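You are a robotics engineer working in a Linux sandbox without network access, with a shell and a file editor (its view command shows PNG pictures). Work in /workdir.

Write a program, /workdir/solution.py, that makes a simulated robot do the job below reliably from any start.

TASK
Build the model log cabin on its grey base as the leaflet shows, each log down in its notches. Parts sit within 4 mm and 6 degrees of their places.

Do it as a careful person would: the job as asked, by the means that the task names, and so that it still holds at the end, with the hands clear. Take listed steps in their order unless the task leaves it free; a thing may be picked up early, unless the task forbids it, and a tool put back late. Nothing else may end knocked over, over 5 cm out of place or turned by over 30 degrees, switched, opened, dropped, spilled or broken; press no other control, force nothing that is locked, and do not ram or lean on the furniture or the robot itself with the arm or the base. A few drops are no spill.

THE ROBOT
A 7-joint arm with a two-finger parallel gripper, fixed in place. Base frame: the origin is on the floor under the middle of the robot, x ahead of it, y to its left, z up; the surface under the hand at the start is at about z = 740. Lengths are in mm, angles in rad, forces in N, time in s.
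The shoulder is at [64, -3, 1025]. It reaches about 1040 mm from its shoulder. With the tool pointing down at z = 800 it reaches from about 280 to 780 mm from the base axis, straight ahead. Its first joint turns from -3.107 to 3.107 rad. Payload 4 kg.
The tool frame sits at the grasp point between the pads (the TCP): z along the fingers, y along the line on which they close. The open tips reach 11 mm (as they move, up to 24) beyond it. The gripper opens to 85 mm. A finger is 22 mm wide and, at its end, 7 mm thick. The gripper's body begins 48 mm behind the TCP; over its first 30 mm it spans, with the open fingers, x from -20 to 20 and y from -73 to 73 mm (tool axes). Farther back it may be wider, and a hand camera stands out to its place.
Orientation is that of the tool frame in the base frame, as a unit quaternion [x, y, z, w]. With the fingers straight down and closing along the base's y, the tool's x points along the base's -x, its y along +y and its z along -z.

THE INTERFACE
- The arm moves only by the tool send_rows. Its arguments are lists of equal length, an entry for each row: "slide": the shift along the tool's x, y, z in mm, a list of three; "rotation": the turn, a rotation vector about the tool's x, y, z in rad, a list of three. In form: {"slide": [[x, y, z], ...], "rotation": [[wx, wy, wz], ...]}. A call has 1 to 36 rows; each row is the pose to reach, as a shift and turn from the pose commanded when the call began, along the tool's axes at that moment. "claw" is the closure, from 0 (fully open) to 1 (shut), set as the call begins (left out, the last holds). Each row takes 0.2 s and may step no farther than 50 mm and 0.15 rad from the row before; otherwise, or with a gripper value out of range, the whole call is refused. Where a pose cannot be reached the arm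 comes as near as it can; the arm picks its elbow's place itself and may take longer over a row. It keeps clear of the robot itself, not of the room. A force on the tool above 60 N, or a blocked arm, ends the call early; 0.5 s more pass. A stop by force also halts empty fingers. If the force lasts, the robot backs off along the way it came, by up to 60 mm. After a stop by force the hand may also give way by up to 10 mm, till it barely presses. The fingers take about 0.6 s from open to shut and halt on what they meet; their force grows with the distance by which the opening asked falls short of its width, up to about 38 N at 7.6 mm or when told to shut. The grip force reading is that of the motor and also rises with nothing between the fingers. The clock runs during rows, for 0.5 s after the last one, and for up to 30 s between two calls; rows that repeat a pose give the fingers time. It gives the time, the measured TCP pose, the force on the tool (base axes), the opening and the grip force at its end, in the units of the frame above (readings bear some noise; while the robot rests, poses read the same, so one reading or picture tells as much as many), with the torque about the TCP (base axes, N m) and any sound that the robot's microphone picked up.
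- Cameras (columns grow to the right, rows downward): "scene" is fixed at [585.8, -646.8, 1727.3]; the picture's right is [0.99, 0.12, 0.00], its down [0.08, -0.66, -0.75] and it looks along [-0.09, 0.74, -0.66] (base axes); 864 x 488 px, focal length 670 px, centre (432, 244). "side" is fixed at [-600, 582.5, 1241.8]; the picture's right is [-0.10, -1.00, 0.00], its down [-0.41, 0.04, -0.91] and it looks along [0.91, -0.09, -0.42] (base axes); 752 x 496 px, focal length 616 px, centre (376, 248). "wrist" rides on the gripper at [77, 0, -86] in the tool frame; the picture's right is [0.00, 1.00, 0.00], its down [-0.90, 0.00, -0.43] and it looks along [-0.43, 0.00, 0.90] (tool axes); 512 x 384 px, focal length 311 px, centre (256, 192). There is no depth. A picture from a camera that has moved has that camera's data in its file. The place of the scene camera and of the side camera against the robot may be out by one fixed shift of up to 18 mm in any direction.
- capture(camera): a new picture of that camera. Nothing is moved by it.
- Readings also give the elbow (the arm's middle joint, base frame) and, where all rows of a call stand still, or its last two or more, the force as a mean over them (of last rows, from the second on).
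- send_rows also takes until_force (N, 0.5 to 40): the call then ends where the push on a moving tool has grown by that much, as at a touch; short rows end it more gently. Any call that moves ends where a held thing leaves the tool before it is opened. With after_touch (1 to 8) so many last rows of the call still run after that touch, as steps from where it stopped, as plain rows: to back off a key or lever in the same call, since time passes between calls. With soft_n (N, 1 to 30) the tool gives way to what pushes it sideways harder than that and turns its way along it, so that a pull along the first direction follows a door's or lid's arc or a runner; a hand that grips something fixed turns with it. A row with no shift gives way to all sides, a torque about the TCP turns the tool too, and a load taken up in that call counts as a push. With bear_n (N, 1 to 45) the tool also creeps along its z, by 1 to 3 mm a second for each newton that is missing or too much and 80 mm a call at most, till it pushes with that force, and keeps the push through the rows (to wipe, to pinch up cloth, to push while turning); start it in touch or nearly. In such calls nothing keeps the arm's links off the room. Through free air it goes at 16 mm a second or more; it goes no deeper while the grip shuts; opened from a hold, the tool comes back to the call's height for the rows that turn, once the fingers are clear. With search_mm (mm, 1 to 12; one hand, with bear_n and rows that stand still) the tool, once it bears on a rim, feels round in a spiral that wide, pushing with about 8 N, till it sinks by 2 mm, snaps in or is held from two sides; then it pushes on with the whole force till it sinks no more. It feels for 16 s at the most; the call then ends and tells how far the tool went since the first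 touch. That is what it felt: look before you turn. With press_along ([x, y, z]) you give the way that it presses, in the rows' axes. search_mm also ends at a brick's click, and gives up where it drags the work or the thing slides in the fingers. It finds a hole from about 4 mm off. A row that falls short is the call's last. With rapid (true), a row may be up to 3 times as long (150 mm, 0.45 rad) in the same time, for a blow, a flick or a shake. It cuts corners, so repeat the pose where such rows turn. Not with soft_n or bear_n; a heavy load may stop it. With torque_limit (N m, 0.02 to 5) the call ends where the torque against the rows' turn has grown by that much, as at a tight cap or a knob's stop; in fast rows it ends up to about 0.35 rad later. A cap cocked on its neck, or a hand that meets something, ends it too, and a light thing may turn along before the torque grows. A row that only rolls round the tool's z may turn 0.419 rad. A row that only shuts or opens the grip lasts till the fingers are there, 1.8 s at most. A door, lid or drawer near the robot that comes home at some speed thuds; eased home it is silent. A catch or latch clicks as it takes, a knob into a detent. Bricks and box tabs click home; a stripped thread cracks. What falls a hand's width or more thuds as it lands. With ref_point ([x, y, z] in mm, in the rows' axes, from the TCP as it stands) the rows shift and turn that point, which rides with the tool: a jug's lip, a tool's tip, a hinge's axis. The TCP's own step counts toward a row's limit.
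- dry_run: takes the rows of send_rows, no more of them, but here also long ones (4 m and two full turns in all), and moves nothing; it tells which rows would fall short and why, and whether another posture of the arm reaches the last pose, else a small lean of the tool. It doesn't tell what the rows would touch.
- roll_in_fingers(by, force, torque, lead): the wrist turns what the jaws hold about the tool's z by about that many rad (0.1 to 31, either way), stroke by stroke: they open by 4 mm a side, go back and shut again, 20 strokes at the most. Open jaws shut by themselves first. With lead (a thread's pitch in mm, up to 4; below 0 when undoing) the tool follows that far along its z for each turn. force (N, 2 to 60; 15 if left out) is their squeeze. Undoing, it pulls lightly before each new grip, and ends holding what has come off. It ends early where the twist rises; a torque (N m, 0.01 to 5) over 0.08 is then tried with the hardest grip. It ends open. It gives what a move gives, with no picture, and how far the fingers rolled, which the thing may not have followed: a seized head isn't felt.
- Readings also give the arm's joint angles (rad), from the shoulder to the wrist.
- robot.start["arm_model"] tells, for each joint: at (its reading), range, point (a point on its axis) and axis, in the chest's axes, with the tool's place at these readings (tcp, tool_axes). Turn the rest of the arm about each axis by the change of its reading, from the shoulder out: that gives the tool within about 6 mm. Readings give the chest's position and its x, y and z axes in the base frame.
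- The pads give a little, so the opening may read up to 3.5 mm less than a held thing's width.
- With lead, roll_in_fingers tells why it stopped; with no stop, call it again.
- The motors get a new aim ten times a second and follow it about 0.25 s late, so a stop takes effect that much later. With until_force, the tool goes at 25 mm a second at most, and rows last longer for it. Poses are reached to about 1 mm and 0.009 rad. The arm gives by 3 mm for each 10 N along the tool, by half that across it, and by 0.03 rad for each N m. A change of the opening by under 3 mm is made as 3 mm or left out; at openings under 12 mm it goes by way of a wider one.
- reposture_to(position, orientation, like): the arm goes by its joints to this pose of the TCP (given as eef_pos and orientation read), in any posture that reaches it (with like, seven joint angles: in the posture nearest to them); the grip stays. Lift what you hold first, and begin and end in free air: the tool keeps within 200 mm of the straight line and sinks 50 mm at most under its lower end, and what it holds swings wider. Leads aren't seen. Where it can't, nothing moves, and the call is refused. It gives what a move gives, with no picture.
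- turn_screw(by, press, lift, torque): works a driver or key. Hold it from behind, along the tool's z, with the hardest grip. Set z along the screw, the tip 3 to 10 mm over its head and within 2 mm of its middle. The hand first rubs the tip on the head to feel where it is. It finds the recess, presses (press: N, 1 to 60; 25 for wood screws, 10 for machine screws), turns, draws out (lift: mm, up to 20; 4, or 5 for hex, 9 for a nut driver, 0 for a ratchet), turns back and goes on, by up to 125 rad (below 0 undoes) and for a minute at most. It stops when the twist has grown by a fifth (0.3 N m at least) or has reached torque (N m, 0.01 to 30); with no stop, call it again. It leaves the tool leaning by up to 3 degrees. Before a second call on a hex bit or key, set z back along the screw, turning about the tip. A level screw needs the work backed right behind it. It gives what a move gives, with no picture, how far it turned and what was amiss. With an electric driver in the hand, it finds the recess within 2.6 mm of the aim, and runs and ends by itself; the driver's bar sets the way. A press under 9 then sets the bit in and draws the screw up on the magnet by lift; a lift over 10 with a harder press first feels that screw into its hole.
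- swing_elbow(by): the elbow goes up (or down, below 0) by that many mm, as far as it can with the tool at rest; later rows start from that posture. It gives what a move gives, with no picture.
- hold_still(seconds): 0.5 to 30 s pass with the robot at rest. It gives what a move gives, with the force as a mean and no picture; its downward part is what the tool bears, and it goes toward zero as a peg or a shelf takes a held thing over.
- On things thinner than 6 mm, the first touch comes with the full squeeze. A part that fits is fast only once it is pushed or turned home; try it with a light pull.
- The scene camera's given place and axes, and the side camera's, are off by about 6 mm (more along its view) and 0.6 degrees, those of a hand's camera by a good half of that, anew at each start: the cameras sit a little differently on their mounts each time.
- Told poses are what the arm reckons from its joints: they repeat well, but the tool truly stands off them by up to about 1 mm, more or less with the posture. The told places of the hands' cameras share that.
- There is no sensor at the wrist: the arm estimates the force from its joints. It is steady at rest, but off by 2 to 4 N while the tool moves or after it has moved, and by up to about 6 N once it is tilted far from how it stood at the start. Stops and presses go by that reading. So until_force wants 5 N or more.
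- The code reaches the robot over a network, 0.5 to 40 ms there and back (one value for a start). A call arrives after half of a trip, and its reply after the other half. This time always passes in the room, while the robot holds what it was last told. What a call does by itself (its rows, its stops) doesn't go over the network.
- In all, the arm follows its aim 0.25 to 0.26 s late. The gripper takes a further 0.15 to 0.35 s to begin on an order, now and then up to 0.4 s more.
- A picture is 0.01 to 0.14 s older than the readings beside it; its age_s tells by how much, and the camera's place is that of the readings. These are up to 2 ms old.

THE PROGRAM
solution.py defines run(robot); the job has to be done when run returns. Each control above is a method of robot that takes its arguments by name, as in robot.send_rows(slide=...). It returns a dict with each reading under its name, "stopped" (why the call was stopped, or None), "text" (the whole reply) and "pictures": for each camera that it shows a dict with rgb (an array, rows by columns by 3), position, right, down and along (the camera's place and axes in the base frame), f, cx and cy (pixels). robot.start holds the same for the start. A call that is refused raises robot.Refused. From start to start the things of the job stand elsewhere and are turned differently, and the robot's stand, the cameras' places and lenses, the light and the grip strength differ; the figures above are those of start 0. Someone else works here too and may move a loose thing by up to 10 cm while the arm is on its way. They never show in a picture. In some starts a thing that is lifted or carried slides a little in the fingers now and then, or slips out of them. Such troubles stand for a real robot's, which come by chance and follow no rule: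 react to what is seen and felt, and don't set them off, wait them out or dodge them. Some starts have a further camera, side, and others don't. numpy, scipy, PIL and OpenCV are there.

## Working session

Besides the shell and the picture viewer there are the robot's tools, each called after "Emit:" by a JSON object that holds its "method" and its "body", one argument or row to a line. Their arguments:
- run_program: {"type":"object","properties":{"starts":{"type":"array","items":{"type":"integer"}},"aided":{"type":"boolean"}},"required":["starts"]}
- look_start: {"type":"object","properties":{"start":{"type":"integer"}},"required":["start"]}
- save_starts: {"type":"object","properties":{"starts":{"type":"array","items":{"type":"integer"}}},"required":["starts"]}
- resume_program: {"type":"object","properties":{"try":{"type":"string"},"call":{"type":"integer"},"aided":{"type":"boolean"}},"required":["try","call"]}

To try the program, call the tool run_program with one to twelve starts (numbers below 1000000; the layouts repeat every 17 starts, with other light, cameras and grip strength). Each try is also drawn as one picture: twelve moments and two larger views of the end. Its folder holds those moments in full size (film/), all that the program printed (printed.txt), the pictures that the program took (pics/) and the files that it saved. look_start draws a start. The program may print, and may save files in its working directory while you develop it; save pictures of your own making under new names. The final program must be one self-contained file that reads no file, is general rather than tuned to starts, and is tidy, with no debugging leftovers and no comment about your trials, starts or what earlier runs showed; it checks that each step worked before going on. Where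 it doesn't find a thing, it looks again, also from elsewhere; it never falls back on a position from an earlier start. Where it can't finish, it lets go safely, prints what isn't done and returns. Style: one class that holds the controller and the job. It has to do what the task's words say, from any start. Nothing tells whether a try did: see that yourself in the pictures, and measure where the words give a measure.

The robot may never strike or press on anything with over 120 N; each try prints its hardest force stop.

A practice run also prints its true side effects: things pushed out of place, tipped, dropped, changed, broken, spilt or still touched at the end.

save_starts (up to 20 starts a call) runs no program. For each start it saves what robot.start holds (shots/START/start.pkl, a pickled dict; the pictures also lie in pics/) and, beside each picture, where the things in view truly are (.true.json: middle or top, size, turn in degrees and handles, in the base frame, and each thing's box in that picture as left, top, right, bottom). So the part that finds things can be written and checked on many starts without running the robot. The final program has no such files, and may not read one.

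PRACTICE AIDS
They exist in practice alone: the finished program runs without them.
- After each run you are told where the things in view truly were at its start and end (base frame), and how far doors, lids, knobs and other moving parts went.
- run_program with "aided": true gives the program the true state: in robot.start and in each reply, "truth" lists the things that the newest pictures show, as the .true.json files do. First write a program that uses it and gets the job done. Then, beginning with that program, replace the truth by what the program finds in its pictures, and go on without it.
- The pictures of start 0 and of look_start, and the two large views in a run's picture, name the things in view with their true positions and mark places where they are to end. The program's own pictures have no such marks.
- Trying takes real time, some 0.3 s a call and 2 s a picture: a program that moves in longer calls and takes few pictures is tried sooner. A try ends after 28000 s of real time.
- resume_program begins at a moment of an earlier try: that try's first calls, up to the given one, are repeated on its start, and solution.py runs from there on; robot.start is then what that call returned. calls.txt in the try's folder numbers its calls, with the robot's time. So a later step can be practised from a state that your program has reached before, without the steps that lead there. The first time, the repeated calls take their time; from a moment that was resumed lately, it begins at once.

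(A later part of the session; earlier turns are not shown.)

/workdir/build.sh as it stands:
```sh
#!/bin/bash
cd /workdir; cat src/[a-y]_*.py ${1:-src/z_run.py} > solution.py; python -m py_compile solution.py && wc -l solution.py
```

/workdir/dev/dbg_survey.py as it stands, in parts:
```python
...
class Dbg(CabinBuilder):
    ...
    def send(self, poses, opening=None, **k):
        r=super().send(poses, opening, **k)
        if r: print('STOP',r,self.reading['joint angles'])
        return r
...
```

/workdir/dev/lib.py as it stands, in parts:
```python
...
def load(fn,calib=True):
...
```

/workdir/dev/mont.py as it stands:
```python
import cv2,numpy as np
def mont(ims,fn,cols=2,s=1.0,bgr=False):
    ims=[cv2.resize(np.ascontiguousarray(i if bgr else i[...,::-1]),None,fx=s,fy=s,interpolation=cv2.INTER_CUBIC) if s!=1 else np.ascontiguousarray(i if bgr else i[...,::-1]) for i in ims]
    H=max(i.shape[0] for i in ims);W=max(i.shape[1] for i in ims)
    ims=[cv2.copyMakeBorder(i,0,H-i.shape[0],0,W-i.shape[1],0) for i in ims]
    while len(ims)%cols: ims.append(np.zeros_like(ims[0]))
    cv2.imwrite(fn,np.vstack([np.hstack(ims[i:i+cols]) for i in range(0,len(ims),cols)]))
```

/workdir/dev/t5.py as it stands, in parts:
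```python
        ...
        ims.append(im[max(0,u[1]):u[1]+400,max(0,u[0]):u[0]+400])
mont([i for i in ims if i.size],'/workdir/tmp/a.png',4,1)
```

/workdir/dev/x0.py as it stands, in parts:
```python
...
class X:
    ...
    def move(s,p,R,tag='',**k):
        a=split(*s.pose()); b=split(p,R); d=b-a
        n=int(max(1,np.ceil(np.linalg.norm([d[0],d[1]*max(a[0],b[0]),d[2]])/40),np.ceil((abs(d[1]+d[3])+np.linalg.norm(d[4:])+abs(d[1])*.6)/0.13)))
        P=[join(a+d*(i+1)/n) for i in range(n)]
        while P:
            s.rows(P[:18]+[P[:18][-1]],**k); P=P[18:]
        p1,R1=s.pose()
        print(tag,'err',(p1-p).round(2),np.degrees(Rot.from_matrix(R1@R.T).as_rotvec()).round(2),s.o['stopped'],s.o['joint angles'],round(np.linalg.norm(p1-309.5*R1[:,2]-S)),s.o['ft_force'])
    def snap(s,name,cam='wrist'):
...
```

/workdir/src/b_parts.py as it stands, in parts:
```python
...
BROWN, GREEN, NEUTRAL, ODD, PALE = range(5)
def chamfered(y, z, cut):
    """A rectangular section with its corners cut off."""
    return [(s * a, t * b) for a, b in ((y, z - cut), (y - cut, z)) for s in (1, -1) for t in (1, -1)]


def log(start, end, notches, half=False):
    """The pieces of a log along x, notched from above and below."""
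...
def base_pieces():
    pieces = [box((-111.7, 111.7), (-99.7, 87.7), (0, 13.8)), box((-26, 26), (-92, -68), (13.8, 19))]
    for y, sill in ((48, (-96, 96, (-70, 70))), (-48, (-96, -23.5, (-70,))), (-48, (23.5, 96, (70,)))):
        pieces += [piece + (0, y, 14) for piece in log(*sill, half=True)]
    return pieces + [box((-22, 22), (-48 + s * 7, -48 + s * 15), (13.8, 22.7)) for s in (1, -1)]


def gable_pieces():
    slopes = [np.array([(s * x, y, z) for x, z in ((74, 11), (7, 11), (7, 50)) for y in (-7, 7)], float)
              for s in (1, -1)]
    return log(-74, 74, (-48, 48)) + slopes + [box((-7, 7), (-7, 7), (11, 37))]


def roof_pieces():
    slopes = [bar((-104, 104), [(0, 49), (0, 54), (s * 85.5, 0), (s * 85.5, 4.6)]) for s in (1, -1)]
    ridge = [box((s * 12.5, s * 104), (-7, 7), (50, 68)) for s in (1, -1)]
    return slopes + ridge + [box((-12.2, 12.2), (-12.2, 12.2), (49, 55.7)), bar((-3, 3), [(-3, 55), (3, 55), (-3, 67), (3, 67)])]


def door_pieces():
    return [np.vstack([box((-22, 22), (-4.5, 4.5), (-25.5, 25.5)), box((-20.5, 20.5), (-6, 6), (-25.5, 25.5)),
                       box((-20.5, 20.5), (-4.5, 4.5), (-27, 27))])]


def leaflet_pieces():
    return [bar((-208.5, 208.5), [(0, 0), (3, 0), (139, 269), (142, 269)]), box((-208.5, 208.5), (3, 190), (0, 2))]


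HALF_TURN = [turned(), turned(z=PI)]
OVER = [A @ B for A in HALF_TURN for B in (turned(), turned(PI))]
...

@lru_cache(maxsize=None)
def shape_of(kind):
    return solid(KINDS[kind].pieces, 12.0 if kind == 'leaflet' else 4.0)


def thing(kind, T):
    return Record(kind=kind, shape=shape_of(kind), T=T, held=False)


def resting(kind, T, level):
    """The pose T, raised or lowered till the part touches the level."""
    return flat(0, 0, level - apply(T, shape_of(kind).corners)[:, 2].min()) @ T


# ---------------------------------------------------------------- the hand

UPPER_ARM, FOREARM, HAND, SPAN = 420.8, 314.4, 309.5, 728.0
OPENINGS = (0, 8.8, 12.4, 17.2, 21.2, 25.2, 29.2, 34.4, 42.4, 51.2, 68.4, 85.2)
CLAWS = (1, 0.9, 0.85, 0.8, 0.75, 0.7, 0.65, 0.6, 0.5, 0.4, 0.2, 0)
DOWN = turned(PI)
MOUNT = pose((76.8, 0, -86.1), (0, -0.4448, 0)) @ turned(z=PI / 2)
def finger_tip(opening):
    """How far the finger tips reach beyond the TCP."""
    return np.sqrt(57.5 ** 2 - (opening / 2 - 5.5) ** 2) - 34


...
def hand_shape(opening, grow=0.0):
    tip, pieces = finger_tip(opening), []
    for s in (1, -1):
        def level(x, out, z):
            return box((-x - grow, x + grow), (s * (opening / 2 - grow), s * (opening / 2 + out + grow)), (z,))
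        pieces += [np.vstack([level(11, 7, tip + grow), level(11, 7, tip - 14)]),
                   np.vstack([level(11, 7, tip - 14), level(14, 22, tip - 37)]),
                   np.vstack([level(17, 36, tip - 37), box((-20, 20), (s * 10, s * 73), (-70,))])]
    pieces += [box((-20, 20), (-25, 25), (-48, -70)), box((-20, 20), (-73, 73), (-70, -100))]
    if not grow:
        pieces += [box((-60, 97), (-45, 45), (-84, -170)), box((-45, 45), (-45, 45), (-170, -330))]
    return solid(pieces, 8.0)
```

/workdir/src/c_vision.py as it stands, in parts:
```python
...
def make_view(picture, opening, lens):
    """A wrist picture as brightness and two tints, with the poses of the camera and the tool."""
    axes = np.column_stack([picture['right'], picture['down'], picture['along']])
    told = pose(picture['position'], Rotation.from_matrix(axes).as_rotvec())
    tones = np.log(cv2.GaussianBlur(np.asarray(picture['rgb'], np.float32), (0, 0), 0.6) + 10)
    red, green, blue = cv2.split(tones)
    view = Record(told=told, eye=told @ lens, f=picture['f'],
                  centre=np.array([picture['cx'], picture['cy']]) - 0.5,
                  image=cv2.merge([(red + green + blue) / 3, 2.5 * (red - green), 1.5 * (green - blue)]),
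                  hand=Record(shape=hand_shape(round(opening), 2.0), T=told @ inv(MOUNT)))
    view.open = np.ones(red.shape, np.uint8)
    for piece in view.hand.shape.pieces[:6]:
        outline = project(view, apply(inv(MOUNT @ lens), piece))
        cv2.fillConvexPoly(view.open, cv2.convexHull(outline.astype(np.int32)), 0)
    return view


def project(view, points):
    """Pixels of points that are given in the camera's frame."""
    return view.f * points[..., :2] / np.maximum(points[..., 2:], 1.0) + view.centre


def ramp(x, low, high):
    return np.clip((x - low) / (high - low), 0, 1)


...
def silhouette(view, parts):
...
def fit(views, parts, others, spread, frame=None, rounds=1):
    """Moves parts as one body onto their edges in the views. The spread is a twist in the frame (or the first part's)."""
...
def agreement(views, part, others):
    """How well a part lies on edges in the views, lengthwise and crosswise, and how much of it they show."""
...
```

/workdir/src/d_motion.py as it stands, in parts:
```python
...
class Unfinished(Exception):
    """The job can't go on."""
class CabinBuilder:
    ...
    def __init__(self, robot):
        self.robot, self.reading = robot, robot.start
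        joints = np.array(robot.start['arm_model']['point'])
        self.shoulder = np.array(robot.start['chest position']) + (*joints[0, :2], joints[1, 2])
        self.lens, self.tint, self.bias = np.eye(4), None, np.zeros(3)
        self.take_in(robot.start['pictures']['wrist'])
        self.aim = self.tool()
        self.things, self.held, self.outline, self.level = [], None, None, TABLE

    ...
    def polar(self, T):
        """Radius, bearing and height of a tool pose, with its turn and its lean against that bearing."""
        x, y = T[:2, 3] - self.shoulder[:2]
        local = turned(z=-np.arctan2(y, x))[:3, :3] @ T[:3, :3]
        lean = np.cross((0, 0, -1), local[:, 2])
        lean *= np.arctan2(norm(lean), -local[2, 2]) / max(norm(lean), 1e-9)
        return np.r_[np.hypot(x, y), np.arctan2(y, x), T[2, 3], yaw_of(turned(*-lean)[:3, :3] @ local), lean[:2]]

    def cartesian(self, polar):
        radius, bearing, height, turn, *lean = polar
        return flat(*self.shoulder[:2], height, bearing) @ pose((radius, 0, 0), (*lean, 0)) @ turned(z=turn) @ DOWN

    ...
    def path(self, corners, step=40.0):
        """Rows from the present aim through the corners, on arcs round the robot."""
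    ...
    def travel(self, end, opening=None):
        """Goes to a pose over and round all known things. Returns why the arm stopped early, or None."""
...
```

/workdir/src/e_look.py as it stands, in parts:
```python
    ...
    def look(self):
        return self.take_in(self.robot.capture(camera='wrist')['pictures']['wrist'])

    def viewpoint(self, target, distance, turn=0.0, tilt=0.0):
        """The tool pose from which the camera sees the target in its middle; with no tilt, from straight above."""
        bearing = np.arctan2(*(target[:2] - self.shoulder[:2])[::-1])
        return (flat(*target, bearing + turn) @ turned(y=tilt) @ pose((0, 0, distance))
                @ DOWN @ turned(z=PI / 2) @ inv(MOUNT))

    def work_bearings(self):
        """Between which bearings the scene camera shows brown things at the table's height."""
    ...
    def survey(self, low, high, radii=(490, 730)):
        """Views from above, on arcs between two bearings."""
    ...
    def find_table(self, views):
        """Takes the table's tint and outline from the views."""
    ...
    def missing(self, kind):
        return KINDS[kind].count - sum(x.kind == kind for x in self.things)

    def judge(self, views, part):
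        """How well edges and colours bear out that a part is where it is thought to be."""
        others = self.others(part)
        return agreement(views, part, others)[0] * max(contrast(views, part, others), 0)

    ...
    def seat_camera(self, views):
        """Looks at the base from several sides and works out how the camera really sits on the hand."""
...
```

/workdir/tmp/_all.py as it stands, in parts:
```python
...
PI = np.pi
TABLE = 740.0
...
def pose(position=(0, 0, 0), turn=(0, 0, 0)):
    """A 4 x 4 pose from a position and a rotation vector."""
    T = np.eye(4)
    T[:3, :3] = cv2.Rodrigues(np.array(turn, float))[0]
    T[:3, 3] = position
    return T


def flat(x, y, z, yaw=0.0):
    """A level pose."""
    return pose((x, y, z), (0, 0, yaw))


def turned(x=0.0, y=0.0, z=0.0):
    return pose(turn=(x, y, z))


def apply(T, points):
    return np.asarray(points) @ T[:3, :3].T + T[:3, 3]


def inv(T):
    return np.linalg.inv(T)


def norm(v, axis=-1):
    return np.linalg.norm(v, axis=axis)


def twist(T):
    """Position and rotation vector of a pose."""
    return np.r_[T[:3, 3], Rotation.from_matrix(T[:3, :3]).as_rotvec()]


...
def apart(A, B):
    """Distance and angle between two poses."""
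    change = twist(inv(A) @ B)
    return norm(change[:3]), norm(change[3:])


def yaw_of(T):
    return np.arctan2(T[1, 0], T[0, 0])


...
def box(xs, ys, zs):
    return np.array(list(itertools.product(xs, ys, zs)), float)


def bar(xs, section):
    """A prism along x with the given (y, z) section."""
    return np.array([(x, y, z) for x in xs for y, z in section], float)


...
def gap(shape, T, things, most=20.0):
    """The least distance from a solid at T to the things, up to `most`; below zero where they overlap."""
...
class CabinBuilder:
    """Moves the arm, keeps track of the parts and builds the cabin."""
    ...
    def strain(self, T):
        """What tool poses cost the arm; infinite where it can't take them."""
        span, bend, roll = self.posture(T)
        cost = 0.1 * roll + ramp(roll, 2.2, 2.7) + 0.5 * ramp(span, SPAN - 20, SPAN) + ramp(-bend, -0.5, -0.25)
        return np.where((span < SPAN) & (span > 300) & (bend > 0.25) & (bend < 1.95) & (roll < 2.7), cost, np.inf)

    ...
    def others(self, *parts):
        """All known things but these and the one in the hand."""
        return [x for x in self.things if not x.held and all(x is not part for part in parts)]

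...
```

```bash
cd /workdir && python - <<'E'
s=open('src/b_parts.py').read()
a=s.index("HALF_TURN = "); b=s.index("@lru_cache(maxsize=None)\ndef shape_of")
s=s[:a]+'''def kind_of(pieces, count, colour, alike, least, **handling):
    """alike: turns that leave the part looking the same; least: the score from which it counts as seen.

    For handling: it is `width` thick between the fingers, held at one of `xs` and the height `at`, with the tips
    no lower than `low`. It meets its seat `lead` above its place, and may be let go rolled by `slack`.
    """
    return Record(pieces=pieces, count=count, colour=colour, alike=alike, least=least, **handling)


def both_ways(*values):
    return sorted({s * value for value in values for s in (1, -1)})


HALF_TURN = [turned(), turned(z=PI)]
OVER = [A @ B for B in (turned(), turned(PI)) for A in HALF_TURN]
LOG = dict(width=22, at=0, low=-8.5, lead=5.5, slack=0.16)
KINDS = {
    'base': kind_of(base_pieces(), 1, NEUTRAL, [turned()], 0.1),
    'leaflet': kind_of(leaflet_pieces(), 1, NEUTRAL, [turned()], 0.05),
    'roof': kind_of(roof_pieces(), 1, GREEN, HALF_TURN, 0.18,
                    width=14, xs=both_ways(26, 36), at=63, low=53, lead=8, slack=0.08),
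    'gable': kind_of(gable_pieces(), 2, BROWN, HALF_TURN, 0.24,
                     width=14, xs=both_ways(0, 14), at=29, low=16, lead=5.5, slack=0.08),
    'long log': kind_of(log(-96, 96, (-70, 70)), 4, BROWN, OVER, 0.24, xs=both_ways(0, 20, 40), **LOG),
    'cross log': kind_of(log(-74, 74, (-48, 48)), 6, BROWN, OVER, 0.24, xs=both_ways(0, 11, 22), **LOG),
    'short log': kind_of(log(-36.5, 36.5, (10.5,)), 4, BROWN, OVER[::2], 0.24, xs=(-14, -9), **LOG),
    'beam': kind_of([bar((-96, 96), chamfered(6, 6, 1.7))], 1, PALE,
                    [A @ turned(k * PI / 2) for k in range(4) for A in HALF_TURN], 0.11,
                    width=12, xs=both_ways(0, 20, 40), at=1, low=-3.7, lead=13, slack=0.08),
    'door': kind_of(door_pieces(), 1, NEUTRAL, OVER, 0.12, width=12, xs=(0,), at=15, low=2, lead=9, slack=0.08),
    'chimney': kind_of([box((-10.5, 10.5), (-10.5, 10.5), (-20, 20))], 1, ODD,
                       [turned(z=k * PI / 2) for k in range(4)], 0.18,
                       width=21, xs=(0,), at=11, low=0, lead=12.5, slack=0.0),
}


def steps():
    """The leaflet's steps: each part with its place on the base, whose door side is -y."""
    def across(kind, z):
        return [(kind, flat(x, 0, z, PI / 2)) for x in (-70, 70)]

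    def walls(z):
        return [('short log', flat(-59.5, -48, z, PI)), ('short log', flat(59.5, -48, z)), ('long log', flat(0, 48, z))]

    return [[('door', flat(0, -48, 41))], across('cross log', 25), walls(36), across('cross log', 47), walls(58),
            across('cross log', 69), [('long log', flat(0, y, 80)) for y in (-48, 48)], across('gable', 91),
            [('beam', flat(0, 0, 134))], [('roof', flat(0, 0, 95.7))], [('chimney', flat(0, 0, 171.4))]]


'''+s[b:]
s=s.replace("T=T, held=False)","T=T, held=False, place=None)")
s+='''

@lru_cache(maxsize=None)
def grips(kind):
    """Ways to hold a part: the tool's pose in its frame once held and while taking it, and what speaks against each."""
    hold, found = KINDS[kind], []
    tips = box((-9.5, 9.5), (-hold.width / 2 - 11, hold.width / 2 + 11), (0,))
    for x, pitch, roll, flip in itertools.product(hold.xs, np.linspace(-0.7, 0.7, 15), np.linspace(-0.36, 0.36, 13), (0, PI)):
        centre = pose((x, 0, hold.at))
        take = centre @ turned(roll) @ turned(y=pitch) @ turned(z=flip) @ DOWN
        beyond = (hold.low - 2 * abs(roll) - apply(take, tips)[:, 2].min()) / take[2, 2]
        if beyond > -0.5:
            take = take @ pose((0, 0, beyond - finger_tip(hold.width)))
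            found.append((centre @ turned(-roll) @ inv(centre) @ take, take,
                          1.5 * abs(pitch) + 8 * abs(roll) + abs(abs(x) - min(np.abs(hold.xs))) / 40 * (kind != 'short log')
                          + 0.3 * (x == -9)))
    return [np.array(column) for column in zip(*found)]
'''
open('src/b_parts.py','w').write(s)
E
cat > src/f_plan.py <<'E'

    # ------------------------------------------------------------ planning

    def room(self, tool, width, things):
        """How widely the fingers may open round a part at a tool pose, and what tight quarters cost there."""
        for play in (10, 6):
            hand = hand_shape(width + play)
            free = min(gap(hand, tool @ pose((0, 0, -back)), things, 8.0) for back in (0, 25, 50))
            free = min(free, apply(tool, hand.corners)[:, 2].min() - self.level + 8)
            if free > 1.5:
                break
        return width + play, 0.2 * (10 - play) + 1.5 * ramp(-free, -6, 0) + 3 * (free < 1.5) if free > -1 else np.inf

    def ways_down(self, kind, goal, slack):
        """The poses in which a part may be let go at a goal, with their costs."""
        rolls = np.linspace(-slack, slack, 2 * int(slack / 0.039) + 1)
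        upright = [A for A in KINDS[kind].alike]
        return (np.array([flat(0, 0, 11 * abs(roll)) @ goal @ turned(roll) @ A for roll in rolls for A in upright]),
                np.repeat(10 * np.abs(rolls), len(upright)))

    def way_costs(self, kind, ways, held):
        """What each way down (columns) costs the arm with each grip (rows)."""
        tools = ways[0] @ held[:, None]
        above = flat(0, 0, KINDS[kind].lead + 4) @ tools
        return ways[1] + np.maximum(self.strain(tools), self.strain(above)) + np.where(tools[..., 2, 2] < -0.65, 0, np.inf)

    def set_down(self, part, held, goal, slack):
        """The best way to let a part go at a goal with a given grip, or None."""
        ways, best = self.ways_down(part.kind, goal, slack), None
        costs = self.way_costs(part.kind, ways, held[None])[0]
        for i in np.argsort(costs):
            if not costs[i] < (best.cost if best else np.inf):
                break
            opening, tight = self.room(ways[0][i] @ held, KINDS[part.kind].width, self.others(part))
            if costs[i] + tight < (best.cost if best else np.inf):
                best = Record(cost=costs[i] + tight, against=inv(goal) @ ways[0][i], opening=opening)
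        return best

    def choose_grip(self, part, goal, limit=np.inf):
        """The best grip that takes a part where it lies and, if a goal is given, sets it down there; or None."""
        hold, best = KINDS[part.kind], None
        held, take, costs = grips(part.kind)
        tools = part.T @ np.array(hold.alike)[:, None] @ take
        first = costs + self.strain(tools) + np.where(tools[..., 2, 2] < -0.65, 0, np.inf)
        total = first if goal is None else first + self.way_costs(part.kind, self.ways_down(part.kind, goal, hold.slack), held).min(1)
        for turn, i in zip(*np.unravel_index(np.argsort(total, axis=None)[:150], total.shape)):
            if not total[turn, i] < limit - 0.1:
                break
            opening, cost = self.room(tools[turn, i], hold.width, self.others(part))
            if total[turn, i] + cost < limit:
                down = Record(cost=0) if goal is None else self.set_down(part, held[i], goal, hold.slack)
                if down and first[turn, i] + cost + down.cost < limit:
                    limit = first[turn, i] + cost + down.cost
                    best = Record(cost=limit, turn=hold.alike[turn], held=held[i], take=take[i], opening=opening)
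        return best
E
cat > dev/t6.py <<'E'
from lib import *
for k in map(int,sys.argv[1:]):
    b=CabinBuilder(Record(start=pickle.load(open(f'/workdir/shots/{k}/start.pkl','rb')))); L,P,b.outline=pickle.load(open(f'/workdir/tmp/det{k}.pkl','rb'))
    b.things=[thing(*p) for p in P]; b.base=b.things[0]; t=time.time(); o=[]
    for step in steps():
        for kind,place in step:
            goal=b.base.T@place; best=None
            for p in b.things:
                if p.kind==kind and p.place is None:
                    g=b.choose_grip(p,goal,best[0].cost if best else np.inf)
                    if g: best=(g,p)
            if best is None:
                p=[p for p in b.things if p.kind==kind and p.place is None][0]; g=b.choose_grip(p,None); o.append(f'{kind[:2]}:STAGE({g and round(g.cost,1)})')
            else:
                g,p=best; d=b.set_down(p,g.held,goal,KINDS[kind].slack)
                o.append(f'{kind[:2]}:{g.cost:.1f}'+(f'[p{-g.held[0,2]:.1f} r{g.take[1,2]:.2f} o{g.opening} d{d.against[2,1]:.2f} o{d.opening}]' if g.cost>1.5 else ''))
            p.T=goal; p.place=place
    print(k,f'{time.time()-t:.0f}s',*o)
E
cd dev; python t6.py 2 4 5 6 8 9
```

```text
2 15s do:0.3 cr:0.7 cr:0.8 sh:1.1 sh:1.2 lo:0.2 cr:0.1 cr:0.1 sh:1.2 sh:7.5[p-0.6 r-0.09 o28 d0.00 o32] lo:0.2 cr:0.2 cr:0.3 lo:0.2 lo:0.5 ga:0.1 ga:0.1 be:0.6 ro:0.4 ch:0.2
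4 13s do:0.7 cr:0.7 cr:0.7 sh:1.4 sh:1.6[p-0.4 r0.00 o32 d0.00 o32] lo:0.3 cr:0.1 cr:0.4 sh:1.5 sh:3.0[p0.1 r0.06 o32 d-0.04 o32] lo:0.3 cr:1.4 cr:1.2 lo:0.9 lo:6.5[p-0.0 r0.12 o28 d0.00 o32] ga:0.2 ga:0.1 be:0.3 ro:2.7[p-0.6 r-0.09 o24 d0.00 o24] ch:0.2
5 24s do:0.3 cr:0.7 cr:0.7 sh:1.1 sh:1.2 lo:0.3 cr:0.1 cr:0.1 sh:1.2 sh:3.4[p0.6 r-0.10 o32 d0.00 o32] lo:0.3 cr:0.1 cr:0.9 lo:0.3 lo:STAGE(None) ga:0.2 ga:0.9 be:0.6 ro:2.8[p-0.0 r0.30 o24 d0.00 o24] ch:0.3
6 13s do:0.3 cr:0.7 cr:0.7 sh:1.1 sh:1.1 lo:0.3 cr:0.1 cr:0.1 sh:1.3 sh:2.3[p0.3 r0.00 o32 d0.00 o32] lo:0.2 cr:0.1 cr:0.2 lo:0.2 lo:1.9[p0.4 r-0.11 o32 d0.00 o32] ga:0.3 ga:0.2 be:0.6 ro:1.0 ch:0.0
8 29s do:0.4 cr:0.8 cr:0.7 sh:1.0 sh:1.1 lo:0.3 cr:0.2 cr:0.4 sh:1.1 sh:1.1 lo:0.3 cr:0.4 cr:1.6[p0.1 r-0.12 o32 d0.00 o32] lo:0.4 lo:0.5 ga:0.2 ga:0.1 be:0.6 ro:0.2 ch:0.4
9 18s do:0.3 cr:0.7 cr:0.7 sh:1.1 sh:1.1 lo:0.3 cr:0.1 cr:0.1 sh:1.2 sh:1.3 lo:0.4 cr:0.1 cr:0.4 lo:0.3 lo:2.3[p-0.3 r0.06 o32 d0.00 o32] ga:0.1 ga:3.2[p-0.0 r0.35 o24 d0.00 o24] be:0.5 ro:2.0[p-0.6 r0.00 o24 d0.00 o24] ch:0.6
```

```bash
cd /workdir && cat > dev/t7.py <<'E'
from lib import *
ims=[]
for k in map(int,sys.argv[1:]):
    L,P,outline=pickle.load(open(f'/workdir/tmp/det{k}.pkl','rb'))
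    base=P[0][1]; th=np.arctan2(base[1,3],base[0,3]-60); W=turned(z=PI/2-th)@pose((-60,0,0))
    im=np.full((400,760,3),255,np.uint8); px=lambda p:((apply(W,p)[:,:2]*[1,-1]+[630,950])*.6).astype(np.int32)
    for r in (400,724): cv2.circle(im,tuple(px([[60,0,0]])[0].tolist()),int(r*.6),(200,200,200))
    for i,(kind,T) in enumerate(P):
        for pc in shape_of(kind).pieces: cv2.polylines(im,[cv2.convexHull(px(apply(T,pc)))],True,(0,0,200) if 'log' in kind else (0,120,0))
        cv2.putText(im,str(i),tuple(px([T[:3,3]])[0].tolist()),0,.4,(200,0,0))
    cv2.putText(im,str(k),(5,20),0,.7,0); ims.append(im)
mont(ims,'/workdir/tmp/a.png',2,1)
E
cd dev; python t7.py 2 4 5 9
```

```text
(no output)
```

View /workdir/tmp/a.png

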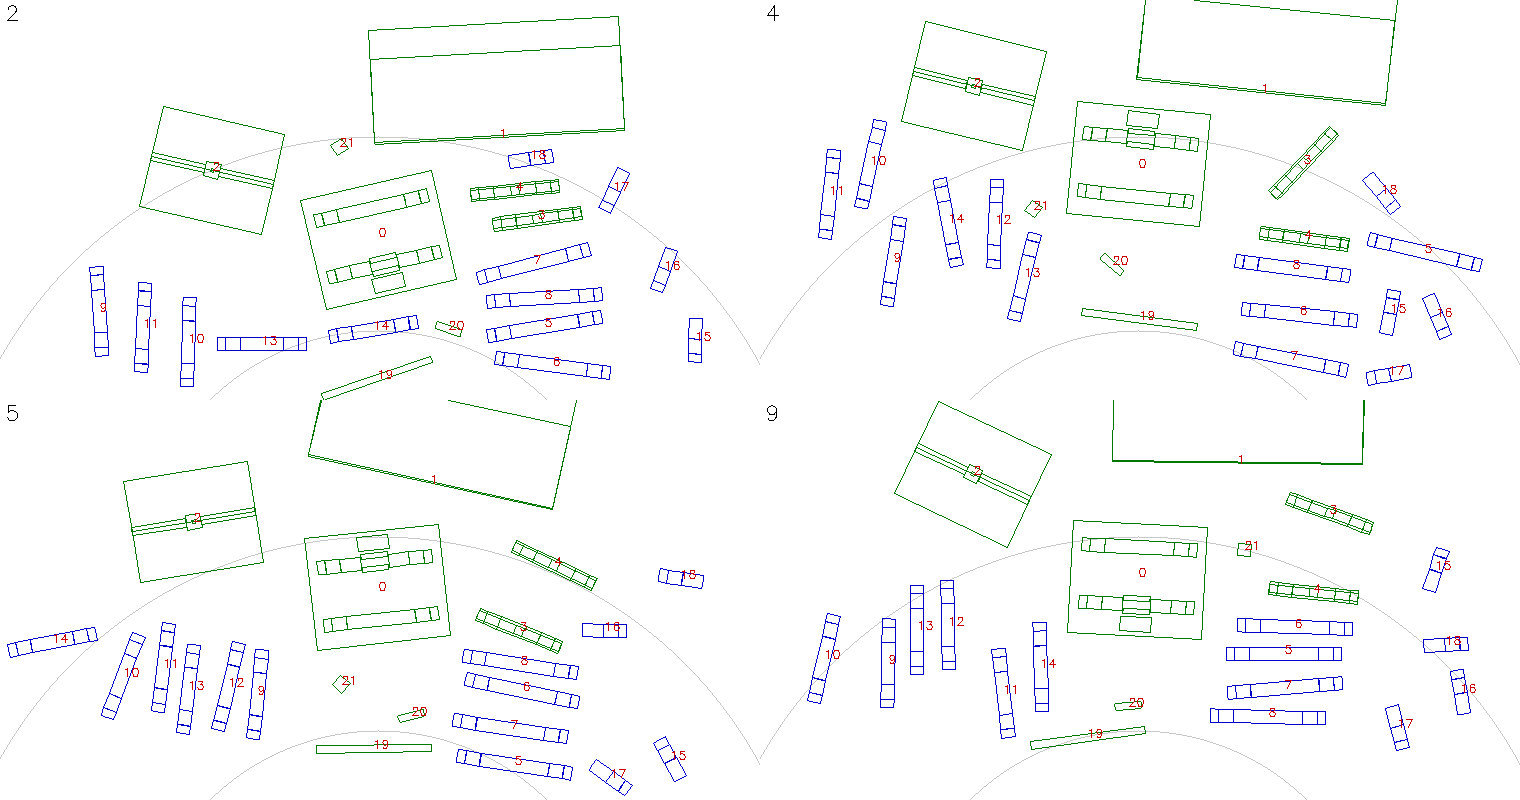

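```bash
cd /workdir && python - <<'E'
s=open('src/b_parts.py').read()
a=s.index("        pieces += [np.vstack([level(11, 7, tip + grow)"); b=s.index("    pieces += [box((-20, 20), (-25, 25)")
s=s[:a]+'''        levels = [level(11, 7, tip + grow), level(11, 7, tip - 16), level(14, 19, tip - 37), level(19.5, 31, tip - 46),
                  box((-20, 20), (s * 10, s * 70), (-70,))]
        pieces += [np.vstack(pair) for pair in zip(levels, levels[1:])]
'''+s[b:]
s=s.replace("box((-20, 20), (-73, 73), (-70, -100))","box((-20, 20), (-70, 70), (-70, -100))")
open('src/b_parts.py','w').write(s)
s=open('src/c_vision.py').read()
s=s.replace("view.hand.shape.pieces[:6]","view.hand.shape.pieces[:8]")
open('src/c_vision.py','w').write(s)
E
cat > dev/t8.py <<'E'
from lib import *
S=pickle.load(open('/workdir/runs/003_start1/shots.pkl','rb')); lens=pickle.load(open('cal1.pkl','rb'))[0]
print([s[4] for s in S[44:]]); ims=[]
for i in (45,49,52):
    s=S[i]; v=make_view(s[1],s[4],lens); im=np.clip(255*(cv2.resize(s[1]['rgb'],None,fx=1.3,fy=1.3)/200.)**.5,0,255).astype(np.uint8)
    for pc in hand_shape(round(s[4])).pieces[:8]:
        u=project(v,apply(inv(MOUNT@lens),pc))*1.3
        cv2.polylines(im,[cv2.convexHull(u.astype(np.int32))],True,(255,0,255))
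    ims.append(im[170:])
mont(ims,'/workdir/tmp/a.png',3,1)
E
cd dev; python t8.py
```

```text
[34.4, 85.2, 68.4, 51.2, 42.4, 34.4, 29.2, 25.2, 21.2, 17.2, 12.4, 8.8, 0.0]
```

View /workdir/tmp/a.png

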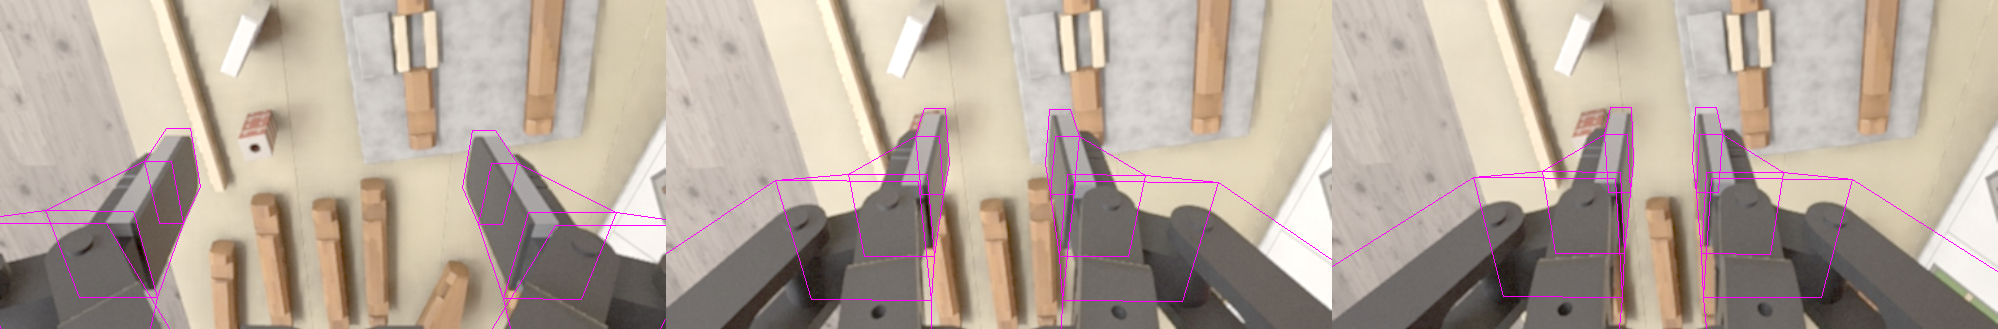

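```bash
cd /workdir && cat > dev/t8.py <<'E'
from lib import *
S=pickle.load(open('/workdir/runs/003_start1/shots.pkl','rb')); lens=pickle.load(open('cal1.pkl','rb'))[0]
ims=[]
for i,x in ((45,7),(49,7),(56,7)):
    s=S[i]; v=make_view(s[1],s[4],lens); k=6; w=s[4]; e=finger_tip(w)
    A=np.arange(-5,45,1/k); B=np.arange(8,-62,-1/k)
    P=np.stack(np.broadcast_arrays(x,w/2+A[None,:],e+B[:,None]),-1)
    u=project(v,apply(inv(MOUNT@lens),P)).astype(np.float32)
    im=np.clip(255*(cv2.remap(s[1]['rgb'],u,None,cv2.INTER_CUBIC)/160.)**.6,0,255).astype(np.uint8)
    for a in range(0,45,10): im[::5,(a+5)*k]=(255,0,0)
    for b in range(0,-62,-10): im[(8-b)*k,::5]=(255,0,0); cv2.putText(im,str(b),(260,(8-b)*k),0,.4,(255,0,0))
    ims.append(im)
mont(ims,'/workdir/tmp/a.png',3,1)
E
cd dev; python t8.py
```

```text
(no output)
```

View /workdir/tmp/a.png

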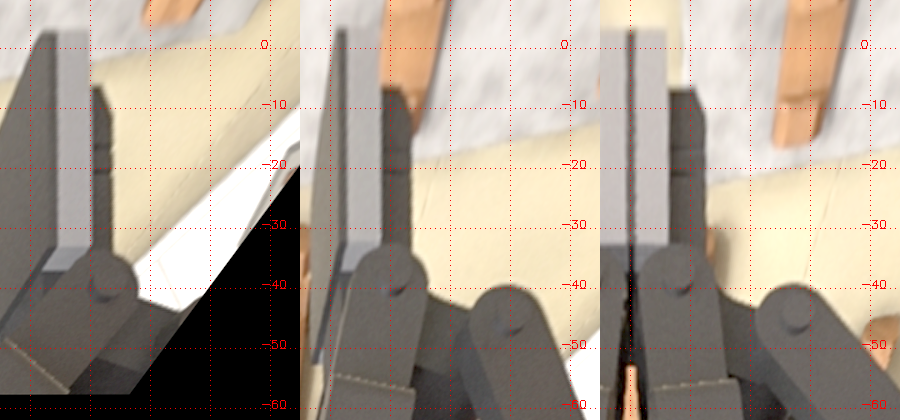

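```bash
cd /workdir && python - <<'E'
s=open('src/b_parts.py').read()
a=s.index("        levels = [level(11, 7, tip + grow)"); b=s.index("    pieces += [box((-20, 20), (-25, 25)")
s=s[:a]+'''        pieces += [np.vstack([level(11, 7, tip + grow), level(11, 7, tip - 38)]),
                   np.vstack([level(7, 11, tip - 6.5), level(7, 13.5, tip - 12), level(9, 31, tip - 47)]),
                   np.vstack([level(19.5, 14, tip - 39), box((-19.5, 19.5), (s * 8, s * 22), (-75,))]),
                   np.vstack([level(14, 31, tip - 46), box((-14, 14), (s * 10, s * 70), (-70,))])]
'''+s[b:]
a=s.index("    for x, pitch, roll, flip in itertools"); b=s.index("    return [np.array(column)")
s=s[:a]+'''    for x, pitch, roll, flip, shallow in itertools.product(hold.xs, np.linspace(-0.7, 0.7, 15), np.linspace(-0.36, 0.36, 13),
                                                           (0, PI), (0, 4)):
        centre = pose((x, 0, hold.at))
        take = centre @ turned(roll) @ turned(y=pitch) @ turned(z=flip) @ DOWN
        beyond = (hold.low + shallow - 2 * abs(roll) - apply(take, tips)[:, 2].min()) / take[2, 2]
        if beyond > -0.5:
            take = take @ pose((0, 0, beyond - finger_tip(hold.width)))
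            found.append((centre @ turned(-roll) @ inv(centre) @ take, take,
                          1.5 * abs(pitch) + 8 * abs(roll) + 0.1 * shallow + (abs(x) - abs(hold.xs[0])) / 40 % 9 * (x in hold.xs[1:])))
'''+s[b:]
s=s.replace("(abs(x) - abs(hold.xs[0])) / 40 % 9 * (x in hold.xs[1:])","abs(abs(x) - abs(hold.xs[0])) / 40")
s=s.replace("    return sorted({s * value for value in values for s in (1, -1)})","    return sorted({s * value for value in values for s in (1, -1)}, key=abs)")
open('src/b_parts.py','w').write(s)
s=open('src/f_plan.py').read()
s=s.replace("for play in (10, 6):","for play in (10, 7, 5):").replace("[:150], total","[:400], total")
s=s.replace("""        upright = [A for A in KINDS[kind].alike]
""","""        upright = [A for A in KINDS[kind].alike if A[2, 2] > 0.5]
""")
s=s.replace("return width + play, 0.2 * (10 - play) + 1.5 * ramp(-free, -6, 0) + 3 * (free < 1.5) if free > -1 else np.inf","return width + play, 0.15 * (10 - play) + np.interp(free, (-1.5, 0.5, 1.5, 4), (8, 3, 0.8, 0), left=np.inf)")
open('src/f_plan.py','w').write(s)
E
cd dev; python t6.py 2 4 5 6 8 9
```

```text
2 12s do:0.3 cr:0.3 cr:0.3 sh:0.7 sh:0.8 lo:0.2 cr:0.1 cr:0.1 sh:0.8 sh:5.0[p-0.4 r-0.16 o27 d0.00 o32] lo:0.2 cr:0.2 cr:0.3 lo:0.2 lo:0.2 ga:0.1 ga:0.1 be:0.6 ro:0.4 ch:0.2
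4 11s do:0.7 cr:0.2 cr:0.3 sh:1.0 sh:1.1 lo:0.3 cr:0.1 cr:0.1 sh:1.1 sh:2.6[p0.1 r0.06 o32 d-0.04 o32] lo:0.3 cr:1.4 cr:1.2 lo:0.9 lo:1.6[p0.1 r-0.00 o32 d0.00 o32] ga:0.2 ga:0.1 be:0.3 ro:2.7[p-0.6 r-0.09 o24 d0.00 o24] ch:0.1
5 21s do:0.3 cr:0.3 cr:0.3 sh:0.7 sh:0.8 lo:0.3 cr:0.1 cr:0.3 sh:0.8 sh:2.9[p0.6 r-0.10 o32 d0.00 o32] lo:0.3 cr:0.1 cr:0.9 lo:1.1 lo:1.6[p0.1 r-0.12 o32 d0.00 o32] ga:0.2 ga:0.9 be:0.6 ro:2.8[p-0.0 r0.30 o24 d0.00 o24] ch:0.1
6 6s do:0.3 cr:0.2 cr:0.2 sh:0.7 sh:0.7 lo:0.3 cr:0.1 cr:0.1 sh:1.0 sh:1.8[p0.3 r0.00 o32 d0.00 o32] lo:0.2 cr:0.1 cr:0.2 lo:0.2 lo:1.9[p0.4 r-0.11 o32 d0.00 o32] ga:0.1 ga:0.2 be:0.6 ro:1.0 ch:0.0
8 18s do:0.4 cr:0.3 cr:0.3 sh:0.6 sh:0.7 lo:0.3 cr:0.2 cr:0.4 sh:0.8 sh:1.0 lo:0.3 cr:0.4 cr:1.6[p0.1 r-0.12 o32 d0.00 o32] lo:1.4 lo:0.5 ga:0.2 ga:0.1 be:0.6 ro:0.2 ch:0.4
9 7s do:0.3 cr:0.2 cr:0.2 sh:0.7 sh:0.7 lo:0.3 cr:0.1 cr:0.1 sh:0.8 sh:0.9 lo:0.4 cr:0.1 cr:0.4 lo:0.7 lo:0.8 ga:0.1 ga:3.2[p-0.0 r0.35 o24 d0.00 o24] be:0.5 ro:2.0[p0.6 r-0.00 o24 d0.00 o24] ch:0.6
```

```bash
cd /workdir && cat > src/g_job.py <<'E'

    # ------------------------------------------------------------ keeping track

    def cabin(self):
        return [x for x in self.things if x.place is not None]

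    def loose(self, kind=None):
        return [x for x in self.others() if x.place is None and x.kind != 'leaflet' and kind in (None, x.kind)]

    def forget(self, part):
        """Gives up a part's pose; it will be looked for round there."""
        self.things = [x for x in self.things if x is not part]
        self.lost.append(part)

    def confirm(self, views, part):
        """Refits a loose part; tells whether it is still there, or None if the views don't show enough of it."""
        others, before = self.others(part), part.T
        if agreement(views, part, others)[1] < 0.3 * len(part.shape.points):
            return None
        fit(views, [part], others, np.array([2, 2, 0.5, 0.004, 0.004, 2.5 / part.shape.radius]), flat(*part.T[:3, 3]))
        score = self.judge(views, part)
        if part.kind == 'short log':
            other_way = thing(part.kind, part.T @ turned(z=PI))
            if agreement(views, other_way, others)[0] > 1.05 * agreement(views, part, others)[0]:
                part.T = other_way.T
        if score < 0.7 * KINDS[part.kind].least:
            part.T = before
            return False
        return True

    def review(self, views):
        """Checks the loose parts against new views, and forgets those that are gone."""
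        for part in self.loose():
            if self.confirm(views, part) is False:
                self.forget(part)

    def look_round(self, spot):
        """Views from above a spot on the table and from both sides of it."""
        views = []
        radius, bearing = self.polar(flat(*spot[:2], 0) @ DOWN)[:2]
        for aside, nearer in ((-0.17, 0), (0, 110), (0.17, 0)):
            eye = self.cartesian((np.clip(radius - nearer - 20, 450, 760), bearing + aside, self.level, 0, 0, 0))[:3, 3]
            self.travel(self.viewpoint(eye, 400), 85)
            views.append(self.look())
        return views

    def find_missing(self):
        """Looks for parts that aren't where they were: first round their last places, then everywhere."""
        for _ in range(4):
            if not self.lost:
                break
            views = self.look_round(self.lost.pop().T[:3, 3])
            self.review(views)
            self.detect(views, KINDS)
            self.lost = [x for x in self.lost if self.missing(x.kind)]
        if any(map(self.missing, KINDS)):
            views = self.survey(self.bearings[0] - 0.25, self.bearings[1] + 0.25, (430, 600, 770))
            self.review(views)
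            self.detect(views, KINDS)
        self.lost = []

    def see_held(self, view, roll=0.0):
        """Measures how the part sits in the fingers, and takes it out of the view."""
        part, tool = self.held.part, view.hand.T
        frame = tool @ pose((0, 0, finger_tip(self.reading['opening']) - 10))
        fits = []
        for spread, rounds, bonus in (((1, 0.6, 1, 0.02, 0.015, 0.008), 1, 1.06), ((5, 0.8, 5, 0.03 + roll, 0.13, 0.012), 2, 1)):
            part.T = tool @ self.held.seat
            fit([view], [part], [], np.array(spread), frame, rounds)
            fits.append((agreement([view], part, [])[0] * bonus, part.T))
        score, part.T = max(fits, key=lambda found: found[0])
        self.held.seat = inv(tool) @ part.T
        view.open = view.open * (cv2.dilate(silhouette(view, [part]), np.ones((7, 7))) == 0)
        return score

    def see_cabin(self, view, spread):
        """Measures where the cabin stands in a view."""
        cabin = self.cabin()
        upright = flat(*self.base.T[:2, 3], self.level, yaw_of(self.base.T))
        for part in cabin:
            part.T = upright @ part.place
        fit([view], cabin, self.others(), np.array([spread, spread, 0.6, 0.002, 0.002, spread / 150]), upright)

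    # ------------------------------------------------------------ handling

    def holding(self):
        """Whether the fingers still have the part; if not, it is given up for lost."""
        part = self.held.part
        if self.reading['opening'] > KINDS[part.kind].width - 5:
            return True
        part.T, part.held, self.held = self.tool() @ self.held.seat, False, None
        self.forget(part)
        return False

    def pick(self, part, grip):
        """Takes a part and lifts it. Tells whether it is in the hand."""
        planned = part.T @ grip.turn @ grip.take
        if self.travel(planned @ pose((0, 0, -70)), grip.opening):
            return False
        self.review([self.look()])
        tool, above = part.T @ grip.turn @ grip.take, self.aim
        if self.lost or apart(tool, planned)[0] > 5 or apart(tool, planned)[1] > 0.2:
            return False
        self.send(self.path([tool @ pose((0, 0, -55))]))
        if self.send(self.path([tool], 10), until_force=8):
            if (inv(tool) @ self.tool())[2, 3] < -3.5:
                self.send(self.path([above]))
                return False
            self.send(self.path([self.tool() @ pose((0, 0, -2))]))
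        self.send([self.aim] * 2, 0)
        if abs(self.reading['opening'] - KINDS[part.kind].width) > 4.5:
            self.send([self.aim] * 2, grip.opening)
            self.send(self.path([above]))
            return False
        part.held, self.held = True, Record(part=part, seat=inv(grip.turn @ grip.held))
        self.send(self.path([flat(0, 0, 35) @ self.aim], 15))
        if self.holding():
            self.see_held(self.look(), apart(grip.held, grip.take)[1])
        return self.held is not None

    def release(self, opening):
        """Lets go, backs away and returns the view from there."""
        part = self.held.part
        part.T, part.held, self.held = self.tool() @ self.held.seat, False, None
        self.send([self.aim] * 2, opening)
        self.send(self.path([self.aim @ pose((0, 0, -25)), self.aim @ pose((0, 0, -70))], 20)[:-1])
        return self.look()

    def put(self, goal, lead, slack):
        """Sets the held part down at goal(), with fresh looks on the way. Returns the view after it, or None."""
        part = self.held.part
        heights = [lead + 25, lead + 3]
        for attempt in range(8):
            way = self.set_down(part, inv(self.held.seat), goal(), slack)
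            if not way:
                return None
            tool = goal() @ way.against @ inv(self.held.seat)
            if heights:
                above = flat(0, 0, heights.pop(0)) @ tool
                self.travel(above) if attempt == 0 else self.send(self.path([above], 15))
            else:
                self.send(self.path([flat(0, 0, lead + 1.5) @ tool, flat(0, 0, 0.3) @ tool], 5), until_force=8)
                if self.holding() and self.tool()[2, 3] - tool[2, 3] < 2:
                    return self.release(way.opening)
                self.send(self.path([flat(0, 0, lead + 6) @ tool], 10))
                heights = [lead + 3]
            if not self.holding():
                return None
            view, seat = self.look(), self.held.seat
            self.see_held(view)
            if norm(part.T[:2, 3] - self.base.T[:2, 3]) < 150:
                self.see_cabin(view, 2.5 if attempt == 0 else 1.0)

    def put_aside(self, goal):
        """Sets the held part down on a free spot of the table, from where it can be taken to the goal if one is given."""
        part, held = self.held.part, inv(self.held.seat)
        here = self.polar(self.aim)
        spots = [self.cartesian((radius, bearing, 0, 0, 0, 0))[:2, 3] for radius in range(400, 681, 35)
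                 for bearing in np.arange(self.bearings[0], self.bearings[1], 0.06)]
        spots = [spot for spot in spots if cv2.pointPolygonTest(self.outline, tuple(spot), True) > part.shape.radius + 10]
        others, tried, taken = self.others(part), 0, part.T
        for spot in sorted(spots, key=lambda spot: norm(spot - self.aim[:2, 3])):
            for yaw in np.arange(0, 2 * PI, PI / 6):
                rest = resting(part.kind, flat(*spot, 0, yaw), self.level)
                if gap(part.shape, rest, others, 30) < 28:
                    continue
                way = self.set_down(part, held, rest, 0.3 if KINDS[part.kind].width == 22 else 0.1)
                if way and way.cost < 3:
                    part.T = rest
                    onward = goal is None or self.choose_grip(part, goal, 3.0 + tried / 5)
                    part.T, tried = taken, tried + 1
                    if onward:
                        view = self.put(lambda: rest, 4, 0.3 if KINDS[part.kind].width == 22 else 0.1)
                        if view:
                            part.T = rest
                            self.review([view])
                        return
        raise Unfinished(f'no free spot for the {part.kind}')

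    def seated(self, view, part, place):
        """Measures a part that was let go on the cabin; if it is in its place, it becomes part of the cabin."""
        self.see_cabin(view, 1.0)
        goal, others = self.base.T @ place, self.others(part)
        part.T = min((goal @ A for A in KINDS[part.kind].alike), key=lambda T: apart(T, part.T)[1])
        start = part.T
        tilt = 1.5 / part.shape.radius
        fit([view], [part], others, np.array([1.5, 1.5, 1.5, 0.04, tilt, tilt]))
        error = apply(part.T, part.shape.corners) - apply(start, part.shape.corners)
        score = agreement([view], part, others)[0]
        self.note('seated', part, score, twist(inv(start) @ part.T), np.abs(error[:, 2]).max(), view=view)
        if np.abs(error[:, 2]).max() < 2.5 and norm(error.mean(0)) < 2.8 and apart(start, part.T)[1] < 0.07:
            part.T = start
            fit([view], [part], others, np.array([1.5, 1.5, 0, 0, 0, tilt]), flat(*start[:3, 3]))
            part.place = inv(self.base.T) @ part.T
        return part.place is not None

    def install(self, kind, place):
        """Brings one part of a kind to its place on the cabin."""
        if kind == 'chimney':
            place = self.cabin()[-1].place @ flat(0, 0, 75.7)
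        for _ in range(10):
            if self.lost:
                self.find_missing()
            goal, part, grip = self.base.T @ place, None, None
            parts = sorted(self.loose(kind), key=lambda x: norm(x.T[:2, 3] - goal[:2, 3]))
            if not parts:
                raise Unfinished(f'no {kind} is to be found')
            if norm(parts[0].T[:2, 3] - self.base.T[:2, 3]) < 110:
                parts = parts[:1]
            for target in (goal, None):
                for candidate in parts:
                    better = self.choose_grip(candidate, target, grip.cost - 0.4 if grip else np.inf)
                    if better:
                        part, grip = candidate, better
                if grip:
                    break
            else:
                raise Unfinished(f'the {kind} cannot be grasped')
            self.note('grip', part, grip.cost, twist(grip.take @ inv(grip.held))[3], -grip.held[0, 2], grip.opening)
            if not self.pick(part, grip):
                continue
            view = self.put(lambda: self.base.T @ place, KINDS[kind].lead, KINDS[kind].slack)
            if view and self.seated(view, part, place):
                return
            if self.held:
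                self.put_aside(goal)
        raise Unfinished(f'the {kind} does not go into its place')

    def note(self, *what, view=None):
        pass

    def take_stock(self):
        """Finds the table, the base and all parts, and calibrates the wrist camera."""
        self.bearings = self.work_bearings()
        views = self.survey(*self.bearings)
        self.find_table(views)
        self.detect(views, ('base', 'leaflet', 'roof'))
        views += self.seat_camera(views)
        self.things, self.base.place = [self.base], np.eye(4)
        self.detect(views, KINDS)
        self.find_missing()

    def build(self):
        try:
            self.take_stock()
            for step in steps():
                for kind, place in step:
                    self.install(kind, place)
            print('The cabin is built.')
        except Unfinished as why:
            print('Not finished:', why)
        self.send(self.path([flat(0, 0, 60) @ self.aim]))
E
python - <<'E'
s=open('/workdir/src/d_motion.py').read()
s=s.replace("self.things, self.held, self.outline, self.level = [], None, None, TABLE","self.things, self.lost, self.held, self.outline, self.level = [], [], None, None, TABLE")
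open('/workdir/src/d_motion.py','w').write(s)
E
cat > src/z_run.py <<'E'


def run(robot):
    CabinBuilder(robot).build()
E
cat > dev/dbg.py <<'E'


import pickle, time, sys, traceback
np.set_printoptions(suppress=True, precision=2, linewidth=200)
class Spy:
    def __init__(s, r): s.r=r; s.start=r.start; s.Refused=r.Refused; s.n=0; s.log=[]
    def __getattr__(s, name):
        def call(**k):
            o=getattr(s.r,name)(**k); s.n+=1; s.log.append((name,k,o)); return o
        return call
class Dbg(CabinBuilder):
    f=None
    def out(self,*a):
        if Dbg.f is None: Dbg.f=open('log.txt','w'); Dbg.t0=time.time(); Dbg.states=[]
        print(f'{self.robot.n} {time.time()-Dbg.t0:.0f}s',*[round(float(x),2) if isinstance(x,(float,np.floating)) else x for x in a],file=Dbg.f,flush=True)
    def state(self,tag):
        Dbg.states.append(dict(n=self.robot.n,tag=tag,lens=self.lens,tint=self.tint,level=self.level,outline=self.outline,opening=self.reading['opening'],
            things=[(x.kind,x.T,x.held,x.place) for x in self.things],seat=self.held.seat if self.held else None))
    def note(self,tag,*a,view=None):
        a=[x.kind if hasattr(x,'kind') else (x*[1,1,1,57.3,57.3,57.3] if isinstance(x,np.ndarray) and x.shape==(6,) else x) for x in a]
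        self.out(tag,*a); self.state(tag)
    def send(self, poses, opening=None, **k):
        r=super().send(poses, opening, **k); e=twist(inv(poses[-1])@self.tool())*[1,1,1,57.3,57.3,57.3]
        if r or k or opening==0: self.out('   send',r,'err',e,'F',self.reading['ft_force'],'open',self.reading['opening'],self.reading['joint angles'] if r else '')
        snd=[l for l in self.reading['text'].splitlines() if 'sound' in l or 'heard' in l]
        if snd: self.out('   ',*snd)
        return r
    def see_held(self,view,roll=0.0):
        s=self.held.seat; r=super().see_held(view,roll); self.note(' held',r,twist(inv(s)@self.held.seat),self.reading['opening']); return r
    def see_cabin(self,view,spread):
        T=self.base.T; r=super().see_cabin(view,spread); self.note(' cabin',twist(inv(T)@self.base.T)); return r
    def confirm(self,views,part):
        T=part.T; r=super().confirm(views,part)
        if r is False or r and (apart(T,part.T)[0]>1.5 or apart(T,part.T)[1]>.05): self.note(' confirm',part,r,part.T[:3,3],twist(inv(T)@part.T),self.judge(views,part))
        return r
    def detect(self,views,kinds):
        n=list(self.things); r=super().detect(views,kinds)
        self.note('detect',*[f'{x.kind}:{x.score:.2f}@{x.T[0,3]:.0f},{x.T[1,3]:.0f}' for x in self.things if all(x is not y for y in n)],'missing',[k for k in KINDS if self.missing(k)]); return r
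    def forget(self,part):
        self.note('FORGET',part,part.T[:3,3]); super().forget(part)
    def put_aside(self,goal):
        self.note('ASIDE'); return super().put_aside(goal)
def run(robot):
    spy=Spy(robot); b=Dbg(spy); b.out('start')
    try: b.build()
    finally:
        b.state('end'); b.out('end',twist(b.lens)*[1,1,1,1e3,1e3,1e3],b.level,b.reading['t'])
        pickle.dump((robot.start,spy.log,Dbg.states),open('trace.pkl','wb'))
E
./build.sh dev/dbg.py
```

```text
1193 solution.py
```

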